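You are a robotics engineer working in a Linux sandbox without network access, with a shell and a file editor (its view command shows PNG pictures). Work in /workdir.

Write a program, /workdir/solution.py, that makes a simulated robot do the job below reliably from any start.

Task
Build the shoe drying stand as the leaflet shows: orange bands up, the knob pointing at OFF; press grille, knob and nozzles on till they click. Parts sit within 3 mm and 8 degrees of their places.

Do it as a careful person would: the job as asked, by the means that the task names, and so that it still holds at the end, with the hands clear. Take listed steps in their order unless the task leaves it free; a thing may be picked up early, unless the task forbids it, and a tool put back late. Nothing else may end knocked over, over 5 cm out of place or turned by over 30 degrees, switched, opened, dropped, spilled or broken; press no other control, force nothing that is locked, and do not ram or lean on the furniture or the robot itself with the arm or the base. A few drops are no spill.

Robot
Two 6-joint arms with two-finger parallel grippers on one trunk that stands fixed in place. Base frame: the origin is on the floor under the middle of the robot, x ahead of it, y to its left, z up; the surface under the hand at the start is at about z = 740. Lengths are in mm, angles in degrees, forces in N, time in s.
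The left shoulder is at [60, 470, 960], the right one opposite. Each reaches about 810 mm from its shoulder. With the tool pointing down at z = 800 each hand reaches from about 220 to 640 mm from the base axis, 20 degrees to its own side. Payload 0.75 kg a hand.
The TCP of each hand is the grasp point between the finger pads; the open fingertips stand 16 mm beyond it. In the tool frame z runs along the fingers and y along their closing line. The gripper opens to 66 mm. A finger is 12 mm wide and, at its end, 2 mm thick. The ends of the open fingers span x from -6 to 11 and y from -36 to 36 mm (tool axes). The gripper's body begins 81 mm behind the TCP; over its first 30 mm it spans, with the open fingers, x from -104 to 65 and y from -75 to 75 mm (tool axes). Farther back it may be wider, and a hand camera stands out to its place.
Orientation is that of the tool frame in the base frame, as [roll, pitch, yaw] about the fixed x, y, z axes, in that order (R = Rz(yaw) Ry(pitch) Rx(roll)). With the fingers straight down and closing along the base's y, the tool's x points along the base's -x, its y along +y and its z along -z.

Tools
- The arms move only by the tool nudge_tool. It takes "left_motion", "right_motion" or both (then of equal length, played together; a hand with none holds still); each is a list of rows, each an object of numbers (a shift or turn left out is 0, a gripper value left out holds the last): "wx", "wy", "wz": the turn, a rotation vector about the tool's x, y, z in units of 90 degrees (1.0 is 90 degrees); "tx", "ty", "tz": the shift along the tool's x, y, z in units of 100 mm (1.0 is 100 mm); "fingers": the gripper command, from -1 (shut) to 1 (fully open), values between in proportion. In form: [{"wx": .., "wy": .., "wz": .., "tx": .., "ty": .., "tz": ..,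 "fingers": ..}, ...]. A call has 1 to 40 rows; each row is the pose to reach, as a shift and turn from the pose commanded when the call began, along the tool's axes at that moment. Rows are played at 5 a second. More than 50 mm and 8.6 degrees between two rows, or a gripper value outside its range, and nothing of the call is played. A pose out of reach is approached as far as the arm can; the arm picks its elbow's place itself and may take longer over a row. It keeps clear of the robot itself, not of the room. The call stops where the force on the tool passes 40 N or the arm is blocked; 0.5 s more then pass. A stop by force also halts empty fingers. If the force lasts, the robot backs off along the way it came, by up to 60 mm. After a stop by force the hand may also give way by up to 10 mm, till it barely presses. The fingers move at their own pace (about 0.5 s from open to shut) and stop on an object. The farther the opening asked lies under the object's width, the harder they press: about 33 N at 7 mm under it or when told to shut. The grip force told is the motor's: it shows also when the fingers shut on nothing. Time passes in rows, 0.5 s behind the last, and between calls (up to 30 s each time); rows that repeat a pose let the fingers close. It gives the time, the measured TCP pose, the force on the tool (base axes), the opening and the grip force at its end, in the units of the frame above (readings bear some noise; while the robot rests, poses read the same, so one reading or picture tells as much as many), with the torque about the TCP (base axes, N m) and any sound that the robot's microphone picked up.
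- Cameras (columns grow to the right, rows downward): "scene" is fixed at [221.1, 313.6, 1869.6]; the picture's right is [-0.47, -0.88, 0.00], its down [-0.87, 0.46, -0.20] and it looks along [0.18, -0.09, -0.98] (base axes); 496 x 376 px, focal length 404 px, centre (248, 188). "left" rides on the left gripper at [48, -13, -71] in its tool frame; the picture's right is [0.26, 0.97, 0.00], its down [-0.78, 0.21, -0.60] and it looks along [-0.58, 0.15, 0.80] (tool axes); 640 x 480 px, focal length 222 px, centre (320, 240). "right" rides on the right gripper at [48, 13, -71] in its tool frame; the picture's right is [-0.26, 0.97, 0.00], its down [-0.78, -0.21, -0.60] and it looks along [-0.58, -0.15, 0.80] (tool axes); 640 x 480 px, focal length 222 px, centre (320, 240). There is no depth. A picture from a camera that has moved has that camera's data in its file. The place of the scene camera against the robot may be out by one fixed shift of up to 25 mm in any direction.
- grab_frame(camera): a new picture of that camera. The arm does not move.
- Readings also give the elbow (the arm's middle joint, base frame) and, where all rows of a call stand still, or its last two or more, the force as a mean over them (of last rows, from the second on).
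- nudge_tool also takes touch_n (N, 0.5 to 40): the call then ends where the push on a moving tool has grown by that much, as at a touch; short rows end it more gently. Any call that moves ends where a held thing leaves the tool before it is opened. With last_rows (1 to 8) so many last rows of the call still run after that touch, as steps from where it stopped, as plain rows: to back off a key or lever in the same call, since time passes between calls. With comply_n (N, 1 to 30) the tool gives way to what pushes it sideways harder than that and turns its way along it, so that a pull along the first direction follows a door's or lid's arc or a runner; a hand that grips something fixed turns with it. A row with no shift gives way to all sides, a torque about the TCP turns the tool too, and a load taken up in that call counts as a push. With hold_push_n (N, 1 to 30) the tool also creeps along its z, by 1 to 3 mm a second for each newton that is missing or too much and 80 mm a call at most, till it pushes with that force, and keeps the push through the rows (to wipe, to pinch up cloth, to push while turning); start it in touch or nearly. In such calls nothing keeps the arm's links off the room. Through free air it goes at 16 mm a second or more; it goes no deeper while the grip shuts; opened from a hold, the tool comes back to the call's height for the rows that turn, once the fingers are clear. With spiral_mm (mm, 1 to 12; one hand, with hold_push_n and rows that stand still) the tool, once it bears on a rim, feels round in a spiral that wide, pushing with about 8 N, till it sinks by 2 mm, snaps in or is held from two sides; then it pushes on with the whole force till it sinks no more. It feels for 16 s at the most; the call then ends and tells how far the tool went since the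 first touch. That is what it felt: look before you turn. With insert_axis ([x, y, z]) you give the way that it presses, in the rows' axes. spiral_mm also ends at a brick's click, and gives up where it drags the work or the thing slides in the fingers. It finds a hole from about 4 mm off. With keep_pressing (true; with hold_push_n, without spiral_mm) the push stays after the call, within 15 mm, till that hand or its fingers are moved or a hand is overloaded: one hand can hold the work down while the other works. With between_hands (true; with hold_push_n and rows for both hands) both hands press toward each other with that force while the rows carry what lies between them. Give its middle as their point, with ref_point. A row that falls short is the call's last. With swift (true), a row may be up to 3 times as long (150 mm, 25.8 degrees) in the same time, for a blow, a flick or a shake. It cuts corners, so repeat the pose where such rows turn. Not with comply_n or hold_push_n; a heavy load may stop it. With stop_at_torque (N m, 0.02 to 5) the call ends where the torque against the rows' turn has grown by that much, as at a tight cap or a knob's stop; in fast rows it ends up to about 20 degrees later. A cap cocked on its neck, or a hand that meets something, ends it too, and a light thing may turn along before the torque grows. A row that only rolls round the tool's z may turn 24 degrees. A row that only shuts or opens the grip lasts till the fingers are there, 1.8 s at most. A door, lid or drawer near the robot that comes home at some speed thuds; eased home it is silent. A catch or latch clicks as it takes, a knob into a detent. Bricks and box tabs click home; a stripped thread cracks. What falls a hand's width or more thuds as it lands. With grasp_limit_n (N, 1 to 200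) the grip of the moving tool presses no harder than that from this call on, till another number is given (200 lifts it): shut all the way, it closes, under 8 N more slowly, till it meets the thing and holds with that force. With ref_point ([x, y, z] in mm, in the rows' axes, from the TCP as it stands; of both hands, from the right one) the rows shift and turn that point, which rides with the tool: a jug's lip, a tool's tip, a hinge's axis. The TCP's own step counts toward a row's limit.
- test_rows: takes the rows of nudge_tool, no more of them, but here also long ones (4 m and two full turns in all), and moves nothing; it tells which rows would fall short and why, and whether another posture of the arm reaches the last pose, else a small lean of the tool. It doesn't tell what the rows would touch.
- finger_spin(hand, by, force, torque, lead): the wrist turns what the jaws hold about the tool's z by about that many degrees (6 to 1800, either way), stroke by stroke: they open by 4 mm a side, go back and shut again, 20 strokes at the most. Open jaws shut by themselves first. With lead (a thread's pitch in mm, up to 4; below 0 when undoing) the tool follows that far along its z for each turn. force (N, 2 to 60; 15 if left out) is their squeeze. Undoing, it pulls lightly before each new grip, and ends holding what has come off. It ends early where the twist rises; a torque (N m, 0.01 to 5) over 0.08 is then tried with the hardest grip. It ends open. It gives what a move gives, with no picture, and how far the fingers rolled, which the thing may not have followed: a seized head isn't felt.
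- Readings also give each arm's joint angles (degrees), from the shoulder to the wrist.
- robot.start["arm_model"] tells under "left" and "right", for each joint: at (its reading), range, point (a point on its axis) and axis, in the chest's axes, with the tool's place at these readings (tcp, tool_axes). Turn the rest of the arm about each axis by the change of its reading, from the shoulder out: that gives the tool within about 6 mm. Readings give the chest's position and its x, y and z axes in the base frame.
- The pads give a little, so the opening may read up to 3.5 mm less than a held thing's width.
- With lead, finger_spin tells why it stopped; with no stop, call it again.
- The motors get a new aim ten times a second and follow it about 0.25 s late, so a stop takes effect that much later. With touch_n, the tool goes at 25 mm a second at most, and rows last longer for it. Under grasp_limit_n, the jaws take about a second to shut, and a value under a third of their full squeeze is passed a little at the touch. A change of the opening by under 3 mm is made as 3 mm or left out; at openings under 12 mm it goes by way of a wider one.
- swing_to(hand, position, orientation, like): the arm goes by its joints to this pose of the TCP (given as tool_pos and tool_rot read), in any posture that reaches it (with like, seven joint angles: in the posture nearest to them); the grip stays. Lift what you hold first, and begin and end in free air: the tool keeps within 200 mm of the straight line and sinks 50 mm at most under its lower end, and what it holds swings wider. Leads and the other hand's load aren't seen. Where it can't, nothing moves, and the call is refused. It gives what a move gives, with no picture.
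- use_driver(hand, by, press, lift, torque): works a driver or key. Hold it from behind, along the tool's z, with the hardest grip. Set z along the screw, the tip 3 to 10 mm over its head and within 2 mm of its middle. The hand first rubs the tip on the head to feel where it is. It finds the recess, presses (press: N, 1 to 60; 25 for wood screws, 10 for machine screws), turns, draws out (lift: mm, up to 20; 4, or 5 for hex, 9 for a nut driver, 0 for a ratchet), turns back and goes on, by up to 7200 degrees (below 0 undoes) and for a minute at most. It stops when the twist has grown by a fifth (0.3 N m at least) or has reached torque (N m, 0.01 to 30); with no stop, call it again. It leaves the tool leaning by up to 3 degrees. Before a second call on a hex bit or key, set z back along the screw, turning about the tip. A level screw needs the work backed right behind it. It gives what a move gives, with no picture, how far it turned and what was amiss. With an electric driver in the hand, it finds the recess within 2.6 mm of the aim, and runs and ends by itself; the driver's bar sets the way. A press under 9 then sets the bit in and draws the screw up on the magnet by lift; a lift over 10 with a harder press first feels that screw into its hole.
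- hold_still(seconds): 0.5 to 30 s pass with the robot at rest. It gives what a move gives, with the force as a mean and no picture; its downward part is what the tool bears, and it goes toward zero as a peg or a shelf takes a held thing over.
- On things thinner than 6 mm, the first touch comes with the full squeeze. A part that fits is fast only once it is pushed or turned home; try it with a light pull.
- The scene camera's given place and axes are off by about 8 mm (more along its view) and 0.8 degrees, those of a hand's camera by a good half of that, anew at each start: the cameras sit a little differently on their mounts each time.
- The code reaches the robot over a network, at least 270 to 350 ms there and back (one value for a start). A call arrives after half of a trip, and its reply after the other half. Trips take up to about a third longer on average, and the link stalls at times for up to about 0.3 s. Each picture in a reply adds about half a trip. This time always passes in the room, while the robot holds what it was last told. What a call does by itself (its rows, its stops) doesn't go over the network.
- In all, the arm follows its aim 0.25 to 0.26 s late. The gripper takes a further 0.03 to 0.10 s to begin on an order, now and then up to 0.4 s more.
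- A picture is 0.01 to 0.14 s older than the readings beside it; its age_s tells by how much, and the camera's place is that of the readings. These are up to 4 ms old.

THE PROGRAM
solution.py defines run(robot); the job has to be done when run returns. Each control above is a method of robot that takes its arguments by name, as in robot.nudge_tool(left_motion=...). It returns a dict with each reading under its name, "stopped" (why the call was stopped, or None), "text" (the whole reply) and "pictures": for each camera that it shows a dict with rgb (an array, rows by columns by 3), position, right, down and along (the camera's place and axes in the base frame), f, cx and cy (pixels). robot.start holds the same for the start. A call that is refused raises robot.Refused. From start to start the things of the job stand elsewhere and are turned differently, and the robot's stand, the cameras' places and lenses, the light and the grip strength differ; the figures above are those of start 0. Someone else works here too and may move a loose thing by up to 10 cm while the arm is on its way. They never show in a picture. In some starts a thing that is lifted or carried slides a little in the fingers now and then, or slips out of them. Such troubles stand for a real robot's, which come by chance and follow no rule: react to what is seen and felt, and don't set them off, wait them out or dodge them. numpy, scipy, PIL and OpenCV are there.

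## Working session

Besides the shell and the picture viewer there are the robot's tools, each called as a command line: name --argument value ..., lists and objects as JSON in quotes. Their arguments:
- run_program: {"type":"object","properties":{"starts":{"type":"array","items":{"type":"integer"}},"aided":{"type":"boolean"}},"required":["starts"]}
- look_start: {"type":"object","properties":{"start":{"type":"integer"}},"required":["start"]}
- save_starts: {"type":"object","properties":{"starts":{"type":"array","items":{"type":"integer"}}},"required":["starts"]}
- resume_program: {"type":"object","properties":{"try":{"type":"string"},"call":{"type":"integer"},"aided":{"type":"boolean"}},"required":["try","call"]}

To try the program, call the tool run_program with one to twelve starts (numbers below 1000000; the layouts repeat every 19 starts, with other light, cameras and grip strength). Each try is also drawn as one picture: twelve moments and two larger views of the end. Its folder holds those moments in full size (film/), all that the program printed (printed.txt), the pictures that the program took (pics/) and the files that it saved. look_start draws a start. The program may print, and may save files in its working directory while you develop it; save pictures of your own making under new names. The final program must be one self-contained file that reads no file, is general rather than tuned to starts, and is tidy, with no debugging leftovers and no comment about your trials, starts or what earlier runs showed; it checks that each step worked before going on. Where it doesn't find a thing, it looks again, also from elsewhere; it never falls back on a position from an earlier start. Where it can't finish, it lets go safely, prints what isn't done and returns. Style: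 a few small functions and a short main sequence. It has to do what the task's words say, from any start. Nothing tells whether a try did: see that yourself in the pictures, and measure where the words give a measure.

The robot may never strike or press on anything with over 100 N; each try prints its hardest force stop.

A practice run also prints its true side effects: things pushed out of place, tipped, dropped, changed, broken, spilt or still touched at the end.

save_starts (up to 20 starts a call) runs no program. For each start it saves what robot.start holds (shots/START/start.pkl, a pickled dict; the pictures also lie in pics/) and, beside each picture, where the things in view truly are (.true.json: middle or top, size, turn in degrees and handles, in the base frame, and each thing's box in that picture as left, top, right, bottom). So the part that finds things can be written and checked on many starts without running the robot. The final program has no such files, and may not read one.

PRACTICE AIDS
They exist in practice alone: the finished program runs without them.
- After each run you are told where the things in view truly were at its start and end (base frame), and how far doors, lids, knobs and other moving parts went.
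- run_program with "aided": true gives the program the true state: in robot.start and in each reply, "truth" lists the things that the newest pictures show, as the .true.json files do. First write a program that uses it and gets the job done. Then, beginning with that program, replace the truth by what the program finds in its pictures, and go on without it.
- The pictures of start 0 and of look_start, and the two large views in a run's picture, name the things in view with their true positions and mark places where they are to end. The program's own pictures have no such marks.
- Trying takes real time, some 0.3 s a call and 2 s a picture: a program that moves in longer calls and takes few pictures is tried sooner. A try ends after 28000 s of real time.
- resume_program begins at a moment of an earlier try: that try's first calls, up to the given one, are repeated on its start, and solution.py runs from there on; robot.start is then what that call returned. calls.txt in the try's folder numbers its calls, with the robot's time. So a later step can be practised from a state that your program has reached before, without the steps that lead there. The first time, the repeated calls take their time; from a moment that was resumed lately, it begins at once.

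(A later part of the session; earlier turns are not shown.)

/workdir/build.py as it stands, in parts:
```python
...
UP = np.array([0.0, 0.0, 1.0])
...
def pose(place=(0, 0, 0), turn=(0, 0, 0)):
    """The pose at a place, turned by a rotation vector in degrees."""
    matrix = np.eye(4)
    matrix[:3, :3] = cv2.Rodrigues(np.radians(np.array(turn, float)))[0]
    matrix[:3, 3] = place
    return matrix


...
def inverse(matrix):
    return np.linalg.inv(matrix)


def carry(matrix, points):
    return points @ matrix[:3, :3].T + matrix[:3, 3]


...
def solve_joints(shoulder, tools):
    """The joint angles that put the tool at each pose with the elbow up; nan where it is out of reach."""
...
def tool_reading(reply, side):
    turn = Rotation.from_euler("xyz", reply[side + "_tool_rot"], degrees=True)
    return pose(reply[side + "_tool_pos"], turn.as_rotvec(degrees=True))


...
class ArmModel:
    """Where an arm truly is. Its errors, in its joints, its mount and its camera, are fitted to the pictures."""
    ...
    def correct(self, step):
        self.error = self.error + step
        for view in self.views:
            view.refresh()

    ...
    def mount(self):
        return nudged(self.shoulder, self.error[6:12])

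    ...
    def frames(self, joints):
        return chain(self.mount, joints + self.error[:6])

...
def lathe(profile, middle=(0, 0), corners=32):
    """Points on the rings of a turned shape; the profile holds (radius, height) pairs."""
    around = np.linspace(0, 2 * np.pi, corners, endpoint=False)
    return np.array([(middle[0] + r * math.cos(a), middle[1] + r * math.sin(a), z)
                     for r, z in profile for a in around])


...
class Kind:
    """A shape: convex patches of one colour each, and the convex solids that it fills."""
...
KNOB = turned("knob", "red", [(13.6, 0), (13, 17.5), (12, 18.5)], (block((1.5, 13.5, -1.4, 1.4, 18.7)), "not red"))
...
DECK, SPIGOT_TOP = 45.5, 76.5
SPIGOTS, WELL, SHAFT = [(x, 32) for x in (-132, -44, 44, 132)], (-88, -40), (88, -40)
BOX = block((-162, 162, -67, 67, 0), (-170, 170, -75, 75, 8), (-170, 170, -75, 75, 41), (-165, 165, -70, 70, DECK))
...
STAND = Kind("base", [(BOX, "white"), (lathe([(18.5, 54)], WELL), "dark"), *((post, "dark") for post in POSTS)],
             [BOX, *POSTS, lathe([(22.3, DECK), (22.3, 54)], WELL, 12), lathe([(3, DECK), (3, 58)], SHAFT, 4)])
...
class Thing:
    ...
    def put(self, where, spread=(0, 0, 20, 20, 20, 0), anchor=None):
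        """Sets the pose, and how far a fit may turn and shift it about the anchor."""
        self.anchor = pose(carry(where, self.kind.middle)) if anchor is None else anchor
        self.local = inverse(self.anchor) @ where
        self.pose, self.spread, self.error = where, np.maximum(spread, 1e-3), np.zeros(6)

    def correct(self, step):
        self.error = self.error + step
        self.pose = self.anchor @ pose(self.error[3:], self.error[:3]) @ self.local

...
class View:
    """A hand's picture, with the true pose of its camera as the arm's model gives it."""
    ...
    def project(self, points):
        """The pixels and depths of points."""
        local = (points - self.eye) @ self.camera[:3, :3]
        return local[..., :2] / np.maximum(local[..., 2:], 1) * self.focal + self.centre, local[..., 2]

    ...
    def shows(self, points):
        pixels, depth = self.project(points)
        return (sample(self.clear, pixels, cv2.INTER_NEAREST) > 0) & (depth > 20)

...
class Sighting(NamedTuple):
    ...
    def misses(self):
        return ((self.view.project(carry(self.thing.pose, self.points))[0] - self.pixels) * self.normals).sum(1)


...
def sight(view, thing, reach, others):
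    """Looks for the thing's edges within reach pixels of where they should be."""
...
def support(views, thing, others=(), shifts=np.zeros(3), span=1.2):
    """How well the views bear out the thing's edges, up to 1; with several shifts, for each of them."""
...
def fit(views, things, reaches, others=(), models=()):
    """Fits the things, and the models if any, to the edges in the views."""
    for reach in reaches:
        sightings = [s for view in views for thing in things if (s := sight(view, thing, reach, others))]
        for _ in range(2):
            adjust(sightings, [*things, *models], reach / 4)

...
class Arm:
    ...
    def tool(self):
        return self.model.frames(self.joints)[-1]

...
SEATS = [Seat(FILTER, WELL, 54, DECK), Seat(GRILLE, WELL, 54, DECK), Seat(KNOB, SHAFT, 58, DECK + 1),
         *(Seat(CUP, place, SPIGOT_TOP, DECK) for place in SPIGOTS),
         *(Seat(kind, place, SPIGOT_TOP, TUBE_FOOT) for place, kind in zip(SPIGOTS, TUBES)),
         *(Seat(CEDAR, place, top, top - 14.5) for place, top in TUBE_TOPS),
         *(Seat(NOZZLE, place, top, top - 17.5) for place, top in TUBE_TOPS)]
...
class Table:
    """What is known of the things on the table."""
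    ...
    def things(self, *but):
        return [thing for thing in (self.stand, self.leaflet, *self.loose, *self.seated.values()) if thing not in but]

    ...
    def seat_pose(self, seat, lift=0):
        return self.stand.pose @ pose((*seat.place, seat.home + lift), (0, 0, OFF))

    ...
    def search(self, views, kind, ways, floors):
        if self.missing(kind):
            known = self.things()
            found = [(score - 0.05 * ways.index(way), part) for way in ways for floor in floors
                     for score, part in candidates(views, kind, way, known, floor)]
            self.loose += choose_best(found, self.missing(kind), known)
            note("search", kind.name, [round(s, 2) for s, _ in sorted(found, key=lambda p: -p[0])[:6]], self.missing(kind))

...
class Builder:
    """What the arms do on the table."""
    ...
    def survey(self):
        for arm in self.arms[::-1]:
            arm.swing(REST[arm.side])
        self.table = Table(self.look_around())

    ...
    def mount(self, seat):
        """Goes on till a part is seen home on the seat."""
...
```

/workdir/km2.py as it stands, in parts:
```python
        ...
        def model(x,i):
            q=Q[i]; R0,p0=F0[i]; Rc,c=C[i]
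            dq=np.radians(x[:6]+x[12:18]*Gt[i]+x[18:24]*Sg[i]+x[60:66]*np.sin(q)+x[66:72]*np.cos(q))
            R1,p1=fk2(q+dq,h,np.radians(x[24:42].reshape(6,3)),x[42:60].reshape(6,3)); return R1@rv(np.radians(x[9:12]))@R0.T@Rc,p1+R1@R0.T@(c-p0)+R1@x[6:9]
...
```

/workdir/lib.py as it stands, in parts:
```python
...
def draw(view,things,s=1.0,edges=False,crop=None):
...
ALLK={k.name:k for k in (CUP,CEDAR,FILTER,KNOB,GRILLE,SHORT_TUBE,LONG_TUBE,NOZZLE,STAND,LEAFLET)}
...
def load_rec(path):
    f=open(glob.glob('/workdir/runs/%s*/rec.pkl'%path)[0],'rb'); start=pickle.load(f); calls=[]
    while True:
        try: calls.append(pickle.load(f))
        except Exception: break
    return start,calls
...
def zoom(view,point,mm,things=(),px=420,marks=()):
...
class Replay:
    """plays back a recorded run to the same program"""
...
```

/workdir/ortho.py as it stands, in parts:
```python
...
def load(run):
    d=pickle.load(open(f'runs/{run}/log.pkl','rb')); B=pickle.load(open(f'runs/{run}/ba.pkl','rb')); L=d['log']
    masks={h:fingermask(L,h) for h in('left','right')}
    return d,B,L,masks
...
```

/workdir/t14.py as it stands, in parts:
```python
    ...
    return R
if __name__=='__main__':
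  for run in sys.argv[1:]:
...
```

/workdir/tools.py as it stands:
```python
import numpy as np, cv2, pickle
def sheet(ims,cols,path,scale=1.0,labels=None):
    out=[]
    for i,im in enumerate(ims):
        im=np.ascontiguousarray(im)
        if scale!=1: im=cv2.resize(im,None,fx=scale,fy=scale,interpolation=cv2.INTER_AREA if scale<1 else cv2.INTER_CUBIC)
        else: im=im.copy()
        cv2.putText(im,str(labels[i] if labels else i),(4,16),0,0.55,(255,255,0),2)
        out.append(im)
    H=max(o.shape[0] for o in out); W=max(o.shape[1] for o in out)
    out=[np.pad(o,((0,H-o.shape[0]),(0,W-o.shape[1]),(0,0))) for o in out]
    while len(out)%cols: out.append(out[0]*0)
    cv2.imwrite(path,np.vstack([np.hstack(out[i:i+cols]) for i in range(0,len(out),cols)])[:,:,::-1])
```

View /tmp/a.png

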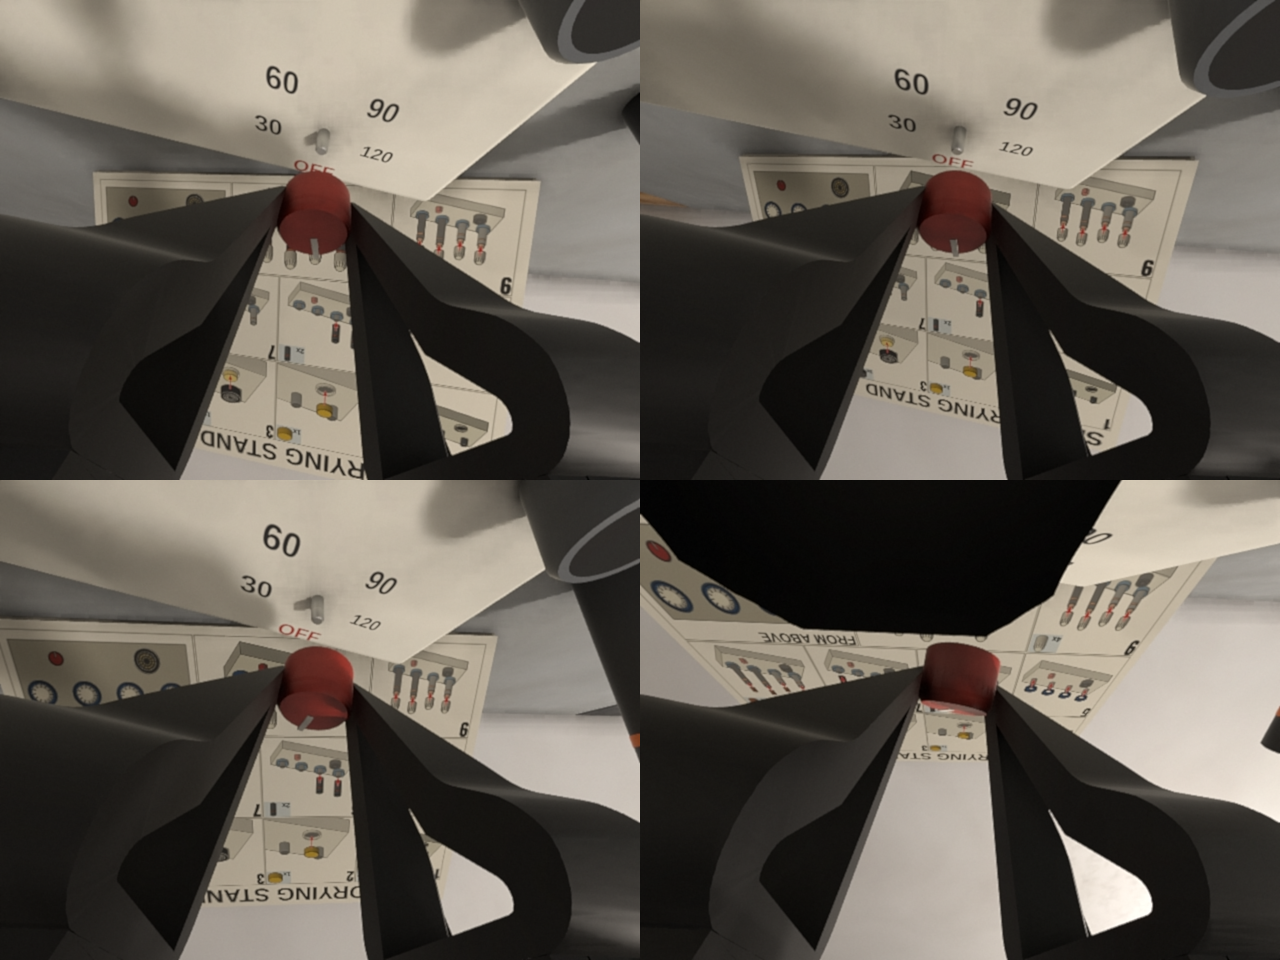

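```bash
cd /workdir && cat > t20.py <<'E'
from lib import *
import build as B
run=sys.argv[1]; nmax=int(sys.argv[2])
rep=Replay(run)
S={}
def note(*a):
    if a[0]=='HOOK' and a[-1]=='IN' and a[1] in sys.argv[3:]:
        b=S['b']; arm=next(x for x in b.arms if x.held); f=(arm.tool@arm.grip)[:2,3]
        print(rep.n,a[1],a[2],'old',f-S['old'],'local',f-S['new'],'sup %.2f %.2f'%S['sup'])
        S.setdefault('e',[]).append(np.r_[f-S['old'],f-S['new']])
    if rep.n>nmax: raise KeyboardInterrupt
B.note=note
exec(open('dev/e6.py').read().split('def run')[0],B.__dict__)
old=B.Table.refit_stand
def refit(self,views,reaches=(6,4,2)):
    old(self,views,reaches)
    seat=S['seat']; S['old']=self.seat_pose(seat)[:2,3]
    if seat.kind is KNOB: pat=[(lathe([(3,DECK),(3,57.3),(2.3,58)],SHAFT,16),'dark')]
    else: pat=[(lathe([(18.5,54)],WELL),'dark')]
    t=Thing(Kind('x',pat,[BOX]),self.stand.pose); t.put(t.pose,(0,0,0,2,2,0))
    s0=support(views,t,self.things())
    fit(views,[t],(6,4,3,2),self.things())
    S['new']=carry(t.pose,np.array([*seat.place,0]))[:2]; S['sup']=(s0,support(views,t,self.things()))
    S['im']=zoom(views[0],carry(t.pose,np.array([*seat.place,52])),14,[t],200)
    S.setdefault('ims',[]).append(S['im']) if seat.kind is KNOB else 0
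B.Table.refit_stand=refit
b=S['b']=B.Builder(rep); b.survey()
try:
    for i in (1,2): S['seat']=SEATS[i]; b.mount(SEATS[i])
except (KeyboardInterrupt,IndexError): pass
e=np.array(S['e']); print('mean',e.mean(0),'sd',e.std(0))
cv2.imwrite('/tmp/k_%s.png'%run,np.hstack(S['ims'][::2][:7])[...,::-1])
E
(python t20.py 015_start4 640 knob > /tmp/o4.txt 2>&1 &) ; python t20.py 015_start0 500 knob 2>&1 | tail -8; sleep 20; tail -16 /tmp/o4.txt
```

```text
327 knob C old [-0.22  0.05] local [-0.22  0.05] sup 0.00 0.00
345 knob B old [-0.32  0.6 ] local [-0.32  0.6 ] sup 0.00 0.00
351 knob C old [0.08 0.46] local [0.08 0.46] sup 0.00 0.00
393 knob B old [0.08 0.4 ] local [0.62 0.93] sup 0.20 0.16
399 knob C old [-0.03  0.69] local [-0.03  0.69] sup 0.00 0.00
405 knob D old [0.36 0.41] local [0.36 0.41] sup 0.00 0.00
417 knob B old [0.23 0.26] local [0.29 0.54] sup 0.21 0.18
mean [0.08 0.39 0.2  0.47] sd [0.24 0.17 0.4  0.23]
Trying again: the left arm was stopped: stopped in row 9 (left hand): the force on the tool passed its limit at 41 N (the readings are from after the stop); the commanded pose is now the measured one.
394 knob A old [ 2.5  -2.05] local [ 0.77 -0.16] sup 0.06 0.24
406 knob C old [ 2.18 -3.05] local [ 1.57 -0.51] sup 0.02 0.35
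430 knob C old [ 1.52 -0.54] local [-0.85 -1.32] sup -0.01 0.42
448 knob B old [2.14 1.54] local [2.77 2.47] sup 0.16 0.22
454 knob C old [2.72 1.2 ] local [3.03 1.84] sup 0.23 0.26
484 knob D old [1.55 1.7 ] local [-0.31  1.97] sup 0.17 0.22
508 knob D old [ 1.26 -0.73] local [-0.01 -0.61] sup 0.18 0.25
Trying again: the left arm was stopped: out of reach.
580 knob A old [-1.84 -1.03] local [-0.76  0.21] sup 0.08 0.42
586 knob B old [-1.42 -0.72] local [-0.44  0.57] sup 0.11 0.47
598 knob D old [-0.78 -0.95] local [0.05 0.28] sup 0.12 0.46
mean [ 0.98 -0.46  0.58  0.47] sd [1.6  1.46 1.35 1.18]
```

```bash
cd /workdir && cat > t20.py <<'E'
from lib import *
import build as B
run=sys.argv[1]; nmax=int(sys.argv[2])
rep=Replay(run)
S={}
def note(*a):
    if a[0]=='HOOK' and a[-1]=='IN':
        b=S['b']; arm=next(x for x in b.arms if x.held); f=(arm.tool@arm.grip)[:2,3]
        if a[1]=='knob' and len(sys.argv)>3: print(rep.n,a[1],a[2],'old',f-S['old'],'local',f-S['new'],'sup %.2f %.2f'%S['sup'])
        S.setdefault(a[1],[]).append(np.r_[f-S['old'],f-S['new']])
    if rep.n>nmax: raise KeyboardInterrupt
B.note=note
exec(open('dev/e6.py').read().split('def run')[0],B.__dict__)
old=B.Table.refit_stand
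def refit(self,views,reaches=(6,4,2)):
    S.setdefault('P',self.stand.pose)
    old(self,views,reaches)
    if len(views)>1: S['P']=self.stand.pose; return
    seat=S['seat']; S['old']=self.seat_pose(seat)[:2,3]
    parts=[p for p in (self.stand,*self.seated.values())]
    pat=[(carry(inverse(self.stand.pose)@p.pose,pts),c) for p in parts for pts,c in p.kind.patches][1:]
    pat+=[(lathe([(3,DECK),(3,57.3),(2.3,58)],SHAFT,16),'dark')]
    t=Thing(Kind('x',pat,[BOX]),S['P']); t.put(t.pose,(0,0,.5,2,2,0),t.pose@pose((*seat.place,0)))
    s0=support(views,t,self.things())
    fit(views,[t],(8,6,4,3,2),self.things())
    S['new']=carry(t.pose,np.array([*seat.place,0]))[:2]; S['sup']=(s0,support(views,t,self.things())); S['P']=t.pose
B.Table.refit_stand=refit
b=S['b']=B.Builder(rep); b.survey()
try:
    for i in (1,2): S['seat']=SEATS[i]; b.mount(SEATS[i])
except (KeyboardInterrupt,IndexError): pass
for k in('grille','knob'): e=np.array(S[k]); print(run,k,len(e),'mean',e.mean(0),'sd',e.std(0))
E
(python t20.py 015_start4 640 v > /tmp/o4.txt 2>&1; python t20.py 015_start1 292 > /tmp/o1.txt 2>&1 ) & python t20.py 015_start0 500 2>&1 | tail -2; python t20.py 015_start7 500 2>&1 | tail -2; wait; tail -2 /tmp/o1.txt; grep -v Trying /tmp/o4.txt | tail -12
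```

```text
015_start0 grille 12 mean [ 0.64 -0.34  0.94 -0.26] sd [0.52 0.54 0.72 0.52]
015_start0 knob 16 mean [0.08 0.39 1.71 1.3 ] sd [0.24 0.17 0.27 0.34]
015_start7 grille 25 mean [ 0.3  -0.21  0.42 -0.25] sd [0.33 0.68 0.42 0.64]
015_start7 knob 23 mean [0.08 0.52 0.26 0.43] sd [0.19 0.33 0.27 0.39]
015_start1 grille 21 mean [ 0.21 -0.18  0.28 -0.34] sd [0.36 0.34 0.36 0.34]
015_start1 knob 5 mean [-0.88  0.29 -0.82  0.44] sd [0.56 0.49 0.54 0.6 ]
394 knob A old [-1.21 -0.54] local [ 2.4  -0.68] sup 0.02 0.43
406 knob C old [ 0.06 -0.62] local [ 2.79 -0.64] sup 0.46 0.47
430 knob C old [ 1.53 -0.53] local [ 3.16 -1.56] sup 0.16 0.40
448 knob B old [2.59 1.62] local [3.5  1.35] sup 0.41 0.46
454 knob C old [3.   1.26] local [3.5  1.41] sup 0.44 0.52
484 knob D old [1.69 1.7 ] local [1.5  1.65] sup 0.48 0.55
508 knob D old [ 1.36 -0.67] local [ 0.89 -0.51] sup 0.46 0.53
580 knob A old [-1.83 -1.03] local [-0.91  0.22] sup 0.16 0.22
586 knob B old [-1.42 -0.75] local [-0.47  0.6 ] sup 0.28 0.27
598 knob D old [-0.78 -0.96] local [0.09 0.28] sup 0.31 0.37
015_start4 grille 49 mean [ 0.43 -0.47  0.58 -0.48] sd [0.48 0.44 0.5  0.44]
015_start4 knob 10 mean [ 0.5  -0.05  1.64  0.21] sd [1.66 1.05 1.58 1.01]
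```

```bash
cd /workdir && cat > t21.py <<'E'
from lib import *
import build as B
ims=[]
for run,ns in (('015_start0',(240,)),('015_start4',(391,)),('015_start7',(235,)),('015_start1',(258,))):
    rep=Replay(run); S={}
    B.note=lambda *a:None
    if 'done' not in B.__dict__: exec(open('dev/e6.py').read().split('def run')[0]+'\ndone=1',B.__dict__); old=B.Table.refit_stand
    def refit(self,views,reaches=(6,4,2)):
        if rep.n>=ns[0]-1:
            self.stand.kind=Kind('s',STAND.patches+[(lathe([(3,DECK),(3,57.3),(2.3,58)],SHAFT,16),'dark')],[BOX])
            arm=next(x for x in b.arms if x.held)
            ims.append(draw(views[0],[self.stand,arm.held,*self.seated.values()],1.25,crop=(0,0,640,330))); raise KeyboardInterrupt
        old(self,views,reaches)
    B.Table.refit_stand=refit
    b=B.Builder(rep); b.survey()
    try:
        for i in (1,2): b.mount(SEATS[i])
    except (KeyboardInterrupt,IndexError): pass
cv2.imwrite('/tmp/a.png',np.vstack([np.hstack(ims[:2]),np.hstack(ims[2:])])[...,::-1])
E
python t21.py
```

```text
Traceback (most recent call last):
  File "/workdir/t21.py", line 17, in <module>
    for i in (1,2): b.mount(SEATS[i])
                    ~~~~~~~^^^^^^^^^^
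  File "/workdir/build.py", line 1231, in mount
    self.put_on(part, seat)
    ~~~~~~~~~~~^^^^^^^^^^^^
  File "/workdir/build.py", line 1194, in put_on
    self.lead_in(arm, seat, inverse(self.table.seat_pose(seat, 8)) @ move.goal)
    ~~~~~~~~~~~~^^^^^^^^^^^^^^^^^^^^^^^^^^^^^^^^^^^^^^^^^^^^^^^^^^^^^^^^^^^^^^^
  File "<string>", line 21, in lead_in
  File "/workdir/build.py", line 1027, in travel
    arm.follow(route(arm.model, arm.tool, tool, arm.gap if arm.held else OPEN, self.obstacles(arm), load), **more)
    ~~~~~~~~~~^^^^^^^^^^^^^^^^^^^^^^^^^^^^^^^^^^^^^^^^^^^^^^^^^^^^^^^^^^^^^^^^^^^^^^^^^^^^^^^^^^^^^^^^^^^^^^^^^^^^
  File "/workdir/build.py", line 784, in follow
    self.play(aims, **more)
    ~~~~~~~~~^^^^^^^^^^^^^^
  File "/workdir/build.py", line 765, in play
    self.nudge([row_for(inverse(self.command) @ tool, **more) for tool in tools[first:first + 40]])
    ~~~~~~~~~~^^^^^^^^^^^^^^^^^^^^^^^^^^^^^^^^^^^^^^^^^^^^^^^^^^^^^^^^^^^^^^^^^^^^^^^^^^^^^^^^^^^^^
  File "/workdir/build.py", line 743, in nudge
    self.reply = self.call(self.robot.nudge_tool, **{self.side + "_motion": rows})
                 ~~~~~~~~~^^^^^^^^^^^^^^^^^^^^^^^^^^^^^^^^^^^^^^^^^^^^^^^^^^^^^^^^
  File "/workdir/build.py", line 733, in call
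    reply = control(**arguments)
  File "/workdir/lib.py", line 74, in call
    n,k,r=self.calls[self.n]; self.n+=1; assert n==name,(self.n,n,name); self.t=r.get('t',self.t); return r
                                                ^^^^^^^
AssertionError: (60, 'grab_frame', 'nudge_tool')
```

View /tmp/a.png

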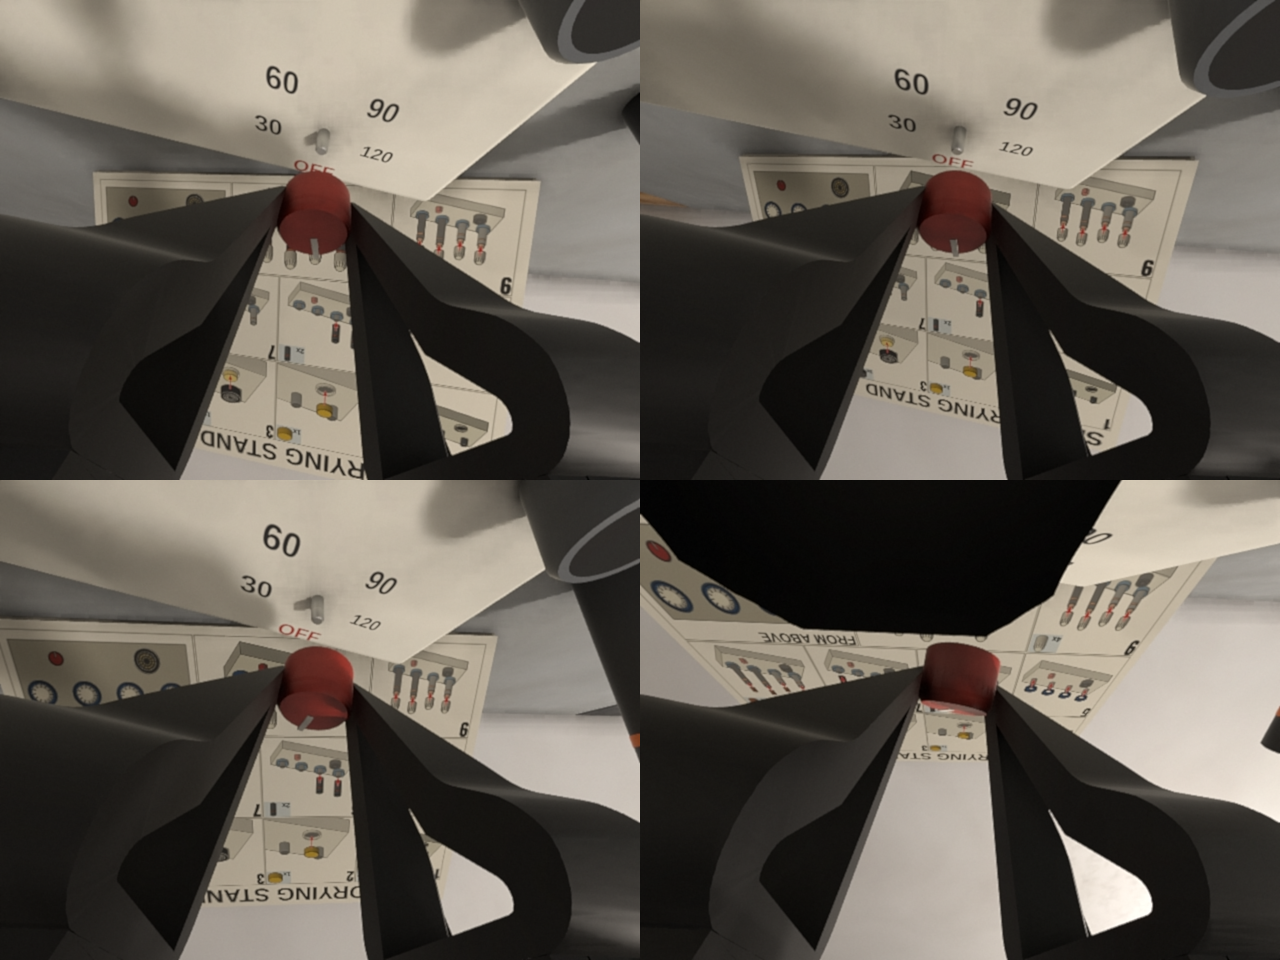

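```bash
cd /workdir && python - <<'E'
s=open('lib.py').read()
s=s.replace("""            n,k,r=self.calls[self.n]; self.n+=1; assert n==name,(self.n,n,name); self.t=r.get('t',self.t); return r""",
"""            if name!='grab_frame' and self.calls[self.n][0]=='grab_frame': return self.calls[self.n-1][2]
            while name=='grab_frame' and self.calls[self.n][0]!=name: self.n+=1
            n,k,r=self.calls[self.n]; self.n+=1; self.t=r.get('t',self.t); return r""")
open('lib.py','w').write(s)
E
cat > t21.py <<'E'
from lib import *
import build as B
run,n0=sys.argv[1],int(sys.argv[2]); rep=Replay(run)
exec(open('dev/e6.py').read().split('def run')[0],B.__dict__); old=B.Table.refit_stand
def refit(self,views,reaches=(6,4,2)):
    if rep.n>=n0-1:
        self.stand.kind=Kind('s',STAND.patches+[(lathe([(3,DECK),(3,57.3),(2.3,58)],SHAFT,16),'dark')],[BOX])
        arm=next(x for x in b.arms if x.held)
        cv2.imwrite('/tmp/p_%s.png'%run,draw(views[0],[self.stand,arm.held,*self.seated.values()],1.25,crop=(0,0,640,300))[...,::-1]); sys.exit()
    old(self,views,reaches)
B.Table.refit_stand=refit
b=B.Builder(rep); b.survey()
for i in (1,2): b.mount(SEATS[i])
E
(python t21.py 015_start0 240; python t21.py 015_start7 235) >/dev/null & (python t21.py 015_start4 391; python t21.py 015_start1 258) > /dev/null; wait
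python -c "
import cv2,numpy as np
I=[cv2.imread('/tmp/p_015_start%d.png'%k) for k in (0,4,7,1)]
cv2.imwrite('/tmp/a.png',np.vstack([np.hstack(I[:2]),np.hstack(I[2:])]))"
```

```text
(no output)
```

View /tmp/a.png

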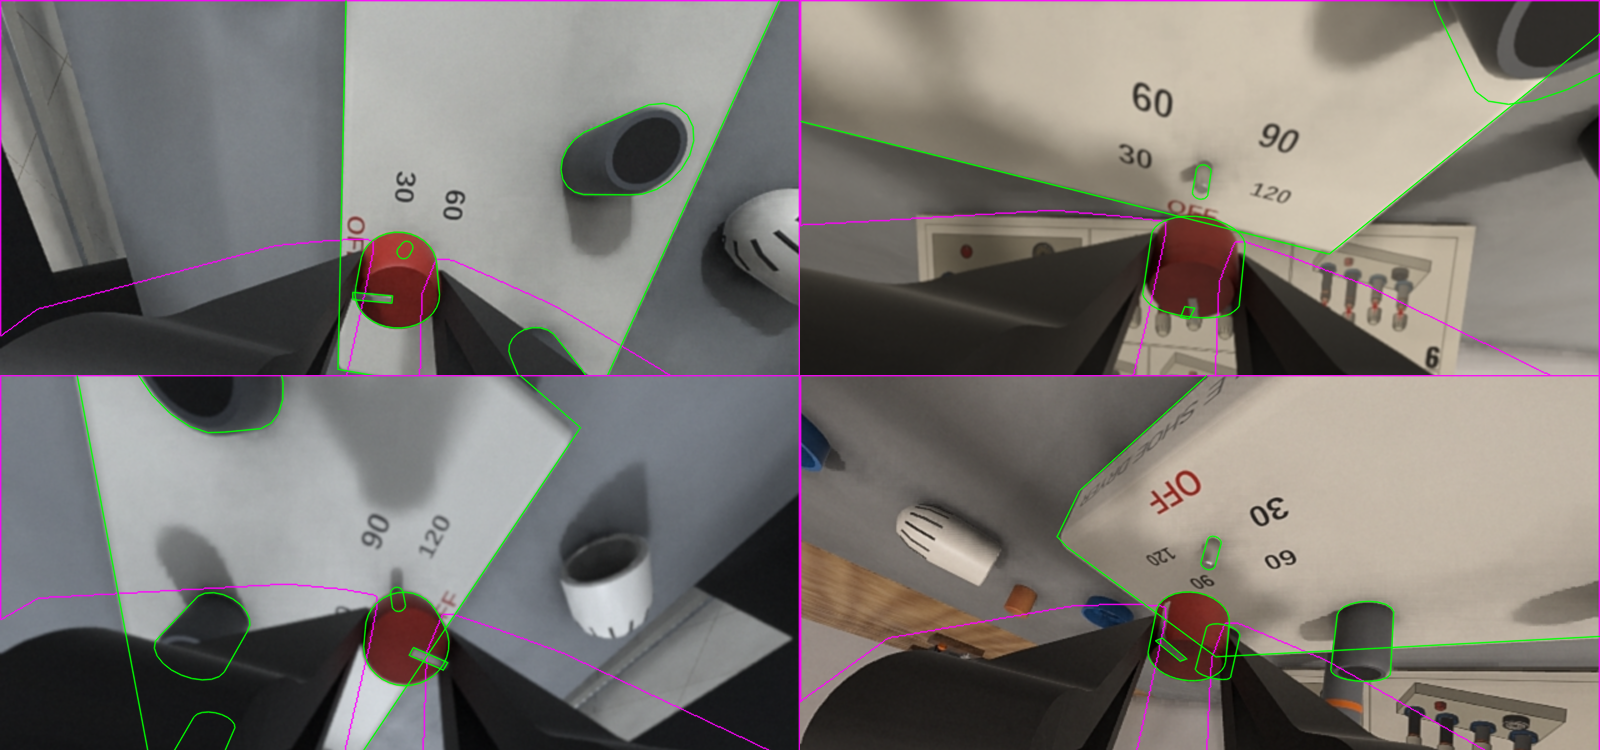

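```bash
cd /workdir && cat > t22.py <<'E'
# replay a run and store views (with calibration), stand pose, held pose at each refit
from lib import *
import build as B
run,nmax=sys.argv[1],int(sys.argv[2]); rep=Replay(run)
if run.startswith('015'): exec(open('dev/e6.py').read().split('def run')[0],B.__dict__)
old=B.Table.refit_stand; out=[]
def refit(self,views,reaches=(6,4,2)):
    old(self,views,reaches)
    arm=next((x for x in b.arms if x.held),None)
    if arm: out.append(dict(n=rep.n,side=arm.side,gap=arm.gap,stand=self.stand.pose,held=(arm.held.kind.name,arm.held.pose),tool=arm.tool,seated=[(p.kind.name,p.pose) for p in self.seated.values()]))
    if rep.n>nmax: raise KeyboardInterrupt
B.Table.refit_stand=refit
b=B.Builder(rep); b.survey(); P0=b.table.stand.pose; loose=[(p.kind.name,p.pose) for p in b.table.things(b.table.stand)]
try:
    for s in (SEATS[1:3] if run.startswith('015') else SEATS): b.mount(s)
except BaseException as e: print('end',rep.n,repr(e)[:80])
pickle.dump(dict(cal={a.side:a.model.error for a in b.arms},P0=P0,loose=loose,out=out),open('/tmp/st_%s.pkl'%run,'wb'))
E
ls runs | grep 014; (python t22.py 015_start0 430; python t22.py 015_start7 410) | grep end & (python t22.py 015_start4 640; python t22.py 015_start1 292) | grep end; wait
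cat >> lib.py <<'E'
def states(run):
    d=pickle.load(open('/tmp/st_%s.pkl'%run,'rb')); start,calls=load_rec(run); M={s:ArmModel(start,s) for s in d['cal']}
    for s in M: M[s].correct(d['cal'][s])
    def view(n,gap=66):
        nm,kw,r=calls[n-1]; return View(r['pictures'][kw['camera']],M[kw['camera']],gap)
    d['survey']=[view(i+1) for i,c in enumerate(calls[:39]) if c[0]=='grab_frame']; d['view']=view; d['calls']=calls
    return d
E
cat > t23.py <<'E'
from lib import *
ims=[]
for run,ns in (('015_start0',(240,)),('015_start4',(391,48)),('015_start7',(235,48)),('015_start1',(258,))):
    d=states(run)
    for n in ns:
        o=min(d['out'],key=lambda o:abs(o['n']-n)); v=d['view'](o['n'],o['gap']); P=o['stand']
        c=[carry(P,np.array([*s,68.])) for s in SPIGOTS]; ok=[i for i in range(4) if v.shows(c[i][None])[0]] or range(4)
        i=min(ok,key=lambda i:math.dist(c[i],v.eye))
        ims.append(zoom(v,c[i],30,px=520,marks=[carry(P,lathe([r],SPIGOTS[i],48)) for r in ((12.3,76.5),(12.3,DECK))]))
cv2.imwrite('/tmp/a.png',np.vstack([np.hstack(ims[:3]),np.hstack(ims[3:])])[...,::-1])
E
python t23.py
```

```text
014_start0
014_start1
end 643 KeyboardInterrupt()
end 315 KeyboardInterrupt()
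```

View /tmp/a.png

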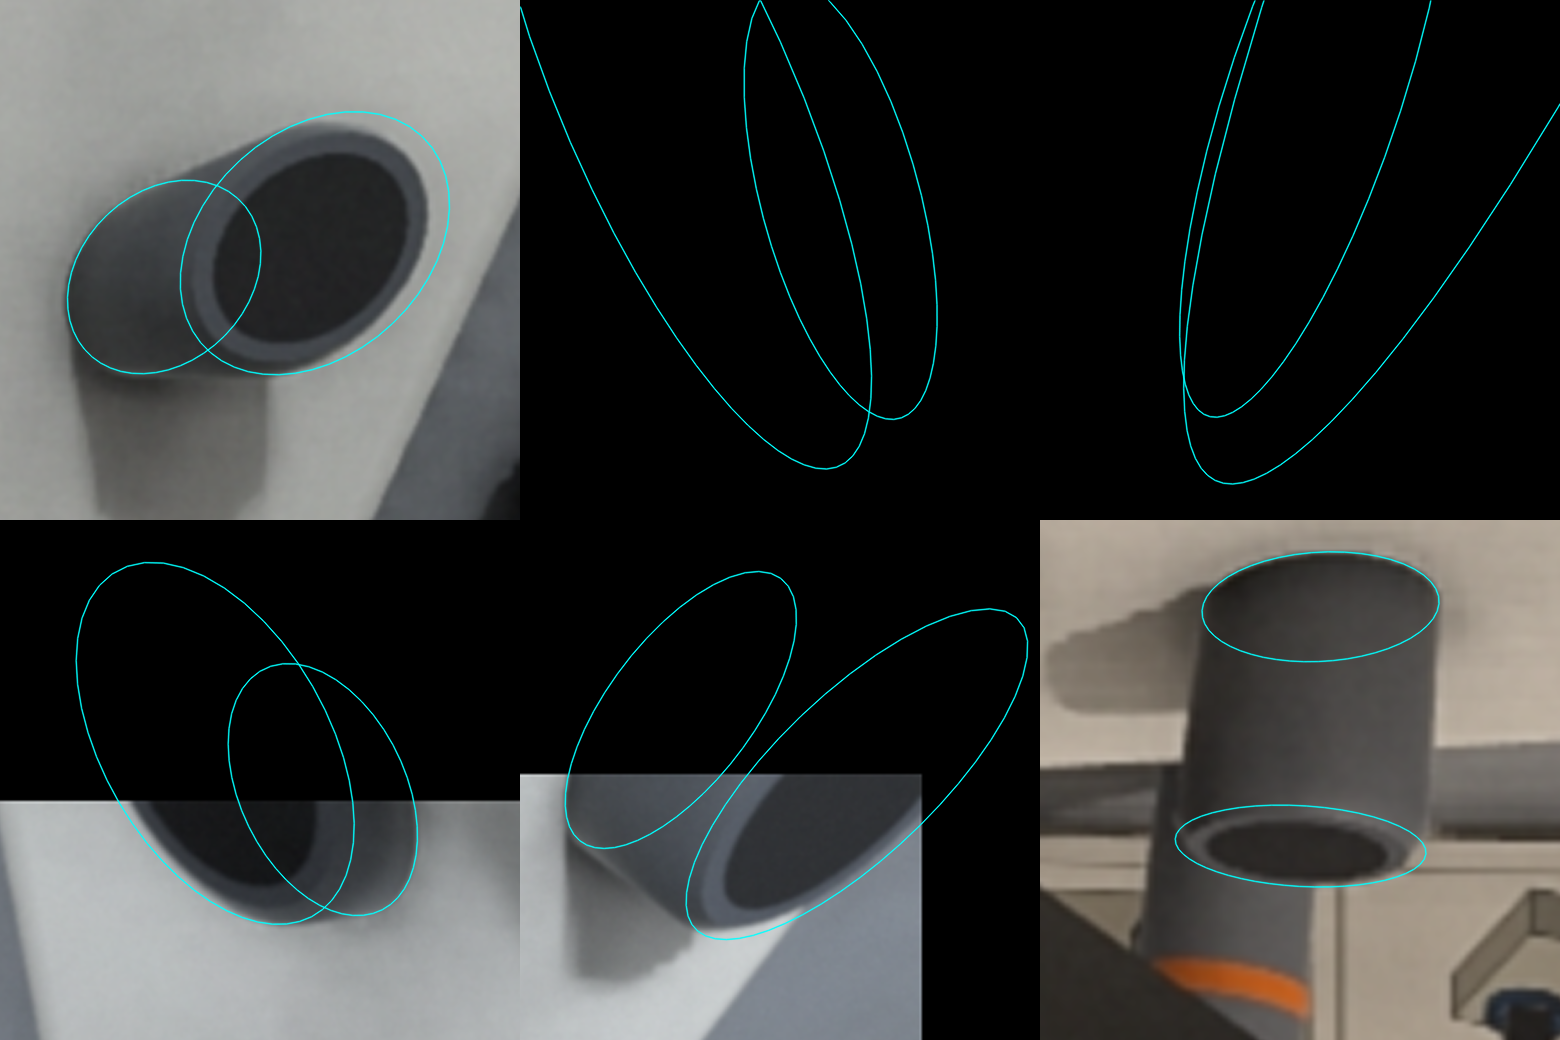

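```bash
cd /workdir && cat > t24.py <<'E'
from lib import *
import build as B
def ringfit(pairs,centres,rings,label):
    # pairs: (view, thing, others)
    R={i:[] for i in range(len(rings))}
    for v,t,others in pairs:
        s=sight(v,t,4,others)
        if s is None or len(s.points)<5: continue
        m=s.misses(); W=carry(t.pose,s.points); u,z=v.project(W)
        c=np.array(centres)[np.linalg.norm(s.points[:,None,:2]-np.array(centres),axis=2).argmin(1)]
        rad=np.c_[s.points[:,:2]-c,np.zeros(len(c))]; r=np.linalg.norm(rad,axis=1); rad/=r[:,None]+1e-9
        J=np.stack([((v.project(carry(t.pose,s.points+d*.1))[0]-u)*s.normals).sum(1)*10 for d in (rad,UP)],1)
        for i,(r0,z0) in enumerate(rings):
            k=(abs(s.points[:,2]-z0)<.7)&(abs(r-r0)<.7)
            sc=np.minimum(1,z[k]/v.focal/.5)[:,None]
            R[i]+=list(np.c_[J[k],-m[k]]*sc)
    for i,(r0,z0) in enumerate(rings):
        A=np.array(R[i])
        if len(A)<20: print(label,r0,z0,'few'); continue
        x=np.zeros(2)
        for _ in range(10):
            w=1/(1+((A[:,:2]@x-A[:,2])/.4)**2); H=(A[:,:2].T*w)@A[:,:2]+np.eye(2)*.5; x=np.linalg.solve(H,(A[:,:2].T*w)@A[:,2])
        print(label,(r0,z0),'->',np.array([r0,z0])+x,'n',len(A),'sd',np.sqrt(np.diag(np.linalg.inv(H)))*3,'res %.2f'%np.median(abs(A[:,:2]@x-A[:,2])))
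if __name__=='__main__':
  prof=[(12.3,DECK),(12.3,73),(11,75.8)]
  K=Kind('s',[(BOX,'white'),(lathe([(18.5,54)],WELL),'dark'),*((lathe(prof,m,24),'dark') for m in SPIGOTS)],[BOX,*(lathe(prof,m,12) for m in SPIGOTS)])
  for run in ('015_start0','015_start4','015_start7','015_start1'):
    d=states(run); t=Thing(K,d['P0']); others=[Thing(ALLK[n],P) for n,P in d['loose']]
    fit(d['survey'],[t],(3,2,2),others); print(run,t.error)
    pairs=[(v,t,others) for v in d['survey']]
    ringfit(pairs,SPIGOTS,prof,' survey'); ringfit(pairs,[WELL],[(18.5,54)],' well')
    pairs=[]
    for o in d['out'][::3]:
        v=d['view'](o['n'],o['gap']); t=Thing(K,o['stand']); t.put(t.pose,(0,0,1,3,3,0)); h=[Thing(ALLK[n],P) for n,P in [o['held']]+o['seated']]
        fit([v],[t],(6,4,2),h); pairs.append((v,t,h))
    ringfit(pairs,SPIGOTS,prof,' close')
E
python t24.py
```

```text
015_start0 [ 0.   -0.   -0.01  0.02 -0.04  0.  ]
 survey (12.3, 45.5) -> [12.31 45.77] n 274 sd [0.37 0.73] res 0.12
 survey (12.3, 73) -> [12.34 72.96] n 128 sd [0.47 1.68] res 0.16
 survey (11, 75.8) -> [10.95 75.81] n 154 sd [1.04 1.32] res 0.19
 well (18.5, 54) -> [18.44 53.75] n 200 sd [0.3  0.51] res 0.20
 close (12.3, 45.5) -> [12.33 44.54] n 471 sd [0.18 0.69] res 0.30
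 close (12.3, 73) -> [12.46 72.92] n 454 sd [0.15 0.56] res 0.16
 close (11, 75.8) -> [10.73 76.32] n 376 sd [0.48 0.76] res 0.16
015_start4 [ 0.   -0.    0.   -0.    0.02  0.  ]
 survey (12.3, 45.5) -> [12.26 45.65] n 316 sd [0.34 0.71] res 0.17
 survey (12.3, 73) -> [12.26 73.15] n 139 sd [0.36 1.42] res 0.20
 survey (11, 75.8) -> [11.3  75.14] n 175 sd [0.87 1.14] res 0.21
 well (18.5, 54) -> [18.19 53.66] n 234 sd [0.32 0.51] res 0.19
 close 12.3 45.5 few
 close (12.3, 73) -> [12.32 73.18] n 61 sd [0.21 0.75] res 0.14
 close (11, 75.8) -> [10.95 75.88] n 347 sd [0.26 0.26] res 0.27
015_start7 [-0.   -0.   -0.    0.02  0.    0.  ]
 survey (12.3, 45.5) -> [12.15 45.45] n 262 sd [0.42 0.82] res 0.10
 survey (12.3, 73) -> [12.16 72.9 ] n 110 sd [0.49 1.77] res 0.25
 survey (11, 75.8) -> [11.14 74.95] n 122 sd [1.32 1.69] res 0.38
 well (18.5, 54) -> [18.23 53.68] n 165 sd [0.26 0.71] res 0.23
 close (12.3, 45.5) -> [12.3  45.53] n 398 sd [0.15 0.37] res 0.17
 close (12.3, 73) -> [12.36 73.03] n 303 sd [0.15 0.59] res 0.17
 close (11, 75.8) -> [11.39 75.4 ] n 220 sd [0.54 0.8 ] res 0.84
015_start1 [-0.   -0.   -0.01  0.01 -0.01  0.  ]
 survey (12.3, 45.5) -> [12.3  45.53] n 333 sd [0.4  0.72] res 0.10
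 survey (12.3, 73) -> [12.42 72.66] n 142 sd [0.47 1.81] res 0.25
 survey (11, 75.8) -> [10.73 75.78] n 204 sd [1.08 1.28] res 0.21
 well (18.5, 54) -> [18.68 53.83] n 196 sd [0.26 0.52] res 0.15
 close (12.3, 45.5) -> [12.37 45.64] n 462 sd [0.13 0.34] res 0.25
 close (12.3, 73) -> [12.4  73.74] n 186 sd [0.21 0.97] res 0.22
 close (11, 75.8) -> [11.03 76.69] n 127 sd [0.65 0.88] res 0.19
```

```bash
cd /workdir && cat > t25.py <<'E'
from lib import *
prof=[(12.3,DECK),(12.3,73),(11,75.8)]
def kind(box,shaft,seated,P):
    pat=[(BOX,'white')]*box+[(lathe([(18.4,53.8)],WELL),'dark'),*((lathe(prof,m,24),'dark') for m in SPIGOTS)]+[(lathe([(3,DECK),(3,57.3),(2.3,58)],SHAFT,16),'dark')]*shaft
    pat+=[(carry(inverse(P)@p.pose,pts),c) for p in seated for pts,c in p.kind.patches]
    return Kind('s',pat,[BOX,*(lathe(prof,m,12) for m in SPIGOTS)])
import re
for run in ('015_start0','015_start7','015_start1','015_start4'):
    d=states(run); log=open(glob.glob('runs/%s*/log.txt'%run)[0]).read()
    ins={int(m[1]) for m in re.finditer(r'^(\d+) t\d+ HOOK .*IN$',log,re.M)}
    start,calls=load_rec(run); M=d['survey'][0].model
    res={}
    for box,shaft in ((1,0),(1,1),(1,3),(0,1)):
        P=d['P0']; E={'grille':[],'knob':[]}
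        for o in d['out']:
            v=d['view'](o['n'],o['gap']); seat=SEATS[1 if o['held'][0]=='grille' else 2]
            seated=[Thing(ALLK[n],P@inverse(o['stand'])@Q) for n,Q in o['seated']]; held=Thing(ALLK[o['held'][0]],o['held'][1])
            t=Thing(kind(box,shaft,seated,P),P); t.put(P,(0,0,.7,2,2,0),P@pose((*seat.place,0)))
            fit([v],[t],(8,6,4,2),[held,*seated]); P=t.pose
            n=o['n']+3
            if n in ins:
                r=calls[n-1][2]; tool=v.model.frames(solve_joints(v.model.shoulder,tool_reading(r,o['side'])))[-1]
                m=re.search(r'^%d t\d+ HOOK .*\[(.*)\] IN$'%n,log,re.M)
                f=(tool@inverse(o['tool'])@o['held'][1])[:2,3]
                E[o['held'][0]].append(f-carry(P,np.array([*seat.place,0]))[:2])
        print(run,box,shaft,*['%s n%d mean %s sd %s'%(k,len(e),np.mean(e,0),np.std(e,0)) for k,e in E.items()])
E
python - <<'E'
import re
s=open('/workdir/t22.py').read().replace("held=(arm.held.kind.name,arm.held.pose)","held=(arm.held.kind.name,arm.tool@arm.grip)")
open('/workdir/t22.py','w').write(s)
E
(python t22.py 015_start0 430; python t22.py 015_start7 410) | grep end & (python t22.py 015_start4 640; python t22.py 015_start1 292) | grep end; wait; python t25.py
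```

```text
end 643 KeyboardInterrupt()
end 315 KeyboardInterrupt()
015_start0 1 0 grille n12 mean [ 0.47 -0.22] sd [0.53 0.63] knob n16 mean [0.08 0.47] sd [0.25 0.19]
015_start0 1 1 grille n12 mean [ 0.47 -0.22] sd [0.53 0.63] knob n16 mean [0.09 0.48] sd [0.25 0.19]
015_start0 1 3 grille n12 mean [ 0.47 -0.22] sd [0.53 0.63] knob n16 mean [0.08 0.48] sd [0.25 0.2 ]
015_start0 0 1 grille n12 mean [ 0.49 -0.23] sd [0.53 0.5 ] knob n16 mean [0.07 0.57] sd [0.24 0.25]
015_start7 1 0 grille n25 mean [ 0.24 -0.16] sd [0.36 0.71] knob n23 mean [-0.03  0.21] sd [0.2  0.22]
015_start7 1 1 grille n25 mean [ 0.23 -0.14] sd [0.36 0.7 ] knob n23 mean [-0.01  0.25] sd [0.2  0.23]
015_start7 1 3 grille n25 mean [ 0.24 -0.13] sd [0.35 0.7 ] knob n23 mean [0.   0.29] sd [0.2  0.24]
015_start7 0 1 grille n25 mean [ 0.19 -0.2 ] sd [0.36 0.71] knob n23 mean [0.07 0.41] sd [0.21 0.24]
015_start1 1 0 grille n21 mean [ 0.09 -0.11] sd [0.38 0.34] knob n6 mean [-0.77  0.16] sd [0.59 0.49]
015_start1 1 1 grille n21 mean [ 0.09 -0.11] sd [0.38 0.34] knob n6 mean [-0.67  0.4 ] sd [0.58 0.52]
015_start1 1 3 grille n21 mean [ 0.09 -0.11] sd [0.38 0.34] knob n6 mean [-0.65  0.48] sd [0.62 0.52]
015_start1 0 1 grille n21 mean [0.09 0.17] sd [0.38 0.38] knob n6 mean [-0.46  0.45] sd [1.11 0.59]
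015_start4 1 0 grille n49 mean [ 0.19 -0.29] sd [0.62 0.57] knob n10 mean [-0.59  0.34] sd [0.84 1.21]
015_start4 1 1 grille n49 mean [ 0.19 -0.29] sd [0.62 0.57] knob n10 mean [-0.51  0.43] sd [0.85 1.09]
015_start4 1 3 grille n49 mean [ 0.19 -0.29] sd [0.62 0.57] knob n10 mean [-0.64  0.12] sd [0.66 0.64]
015_start4 0 1 grille n49 mean [ 0.34 -0.49] sd [0.55 0.4 ] knob n10 mean [0.04 0.61] sd [0.64 1.09]
```

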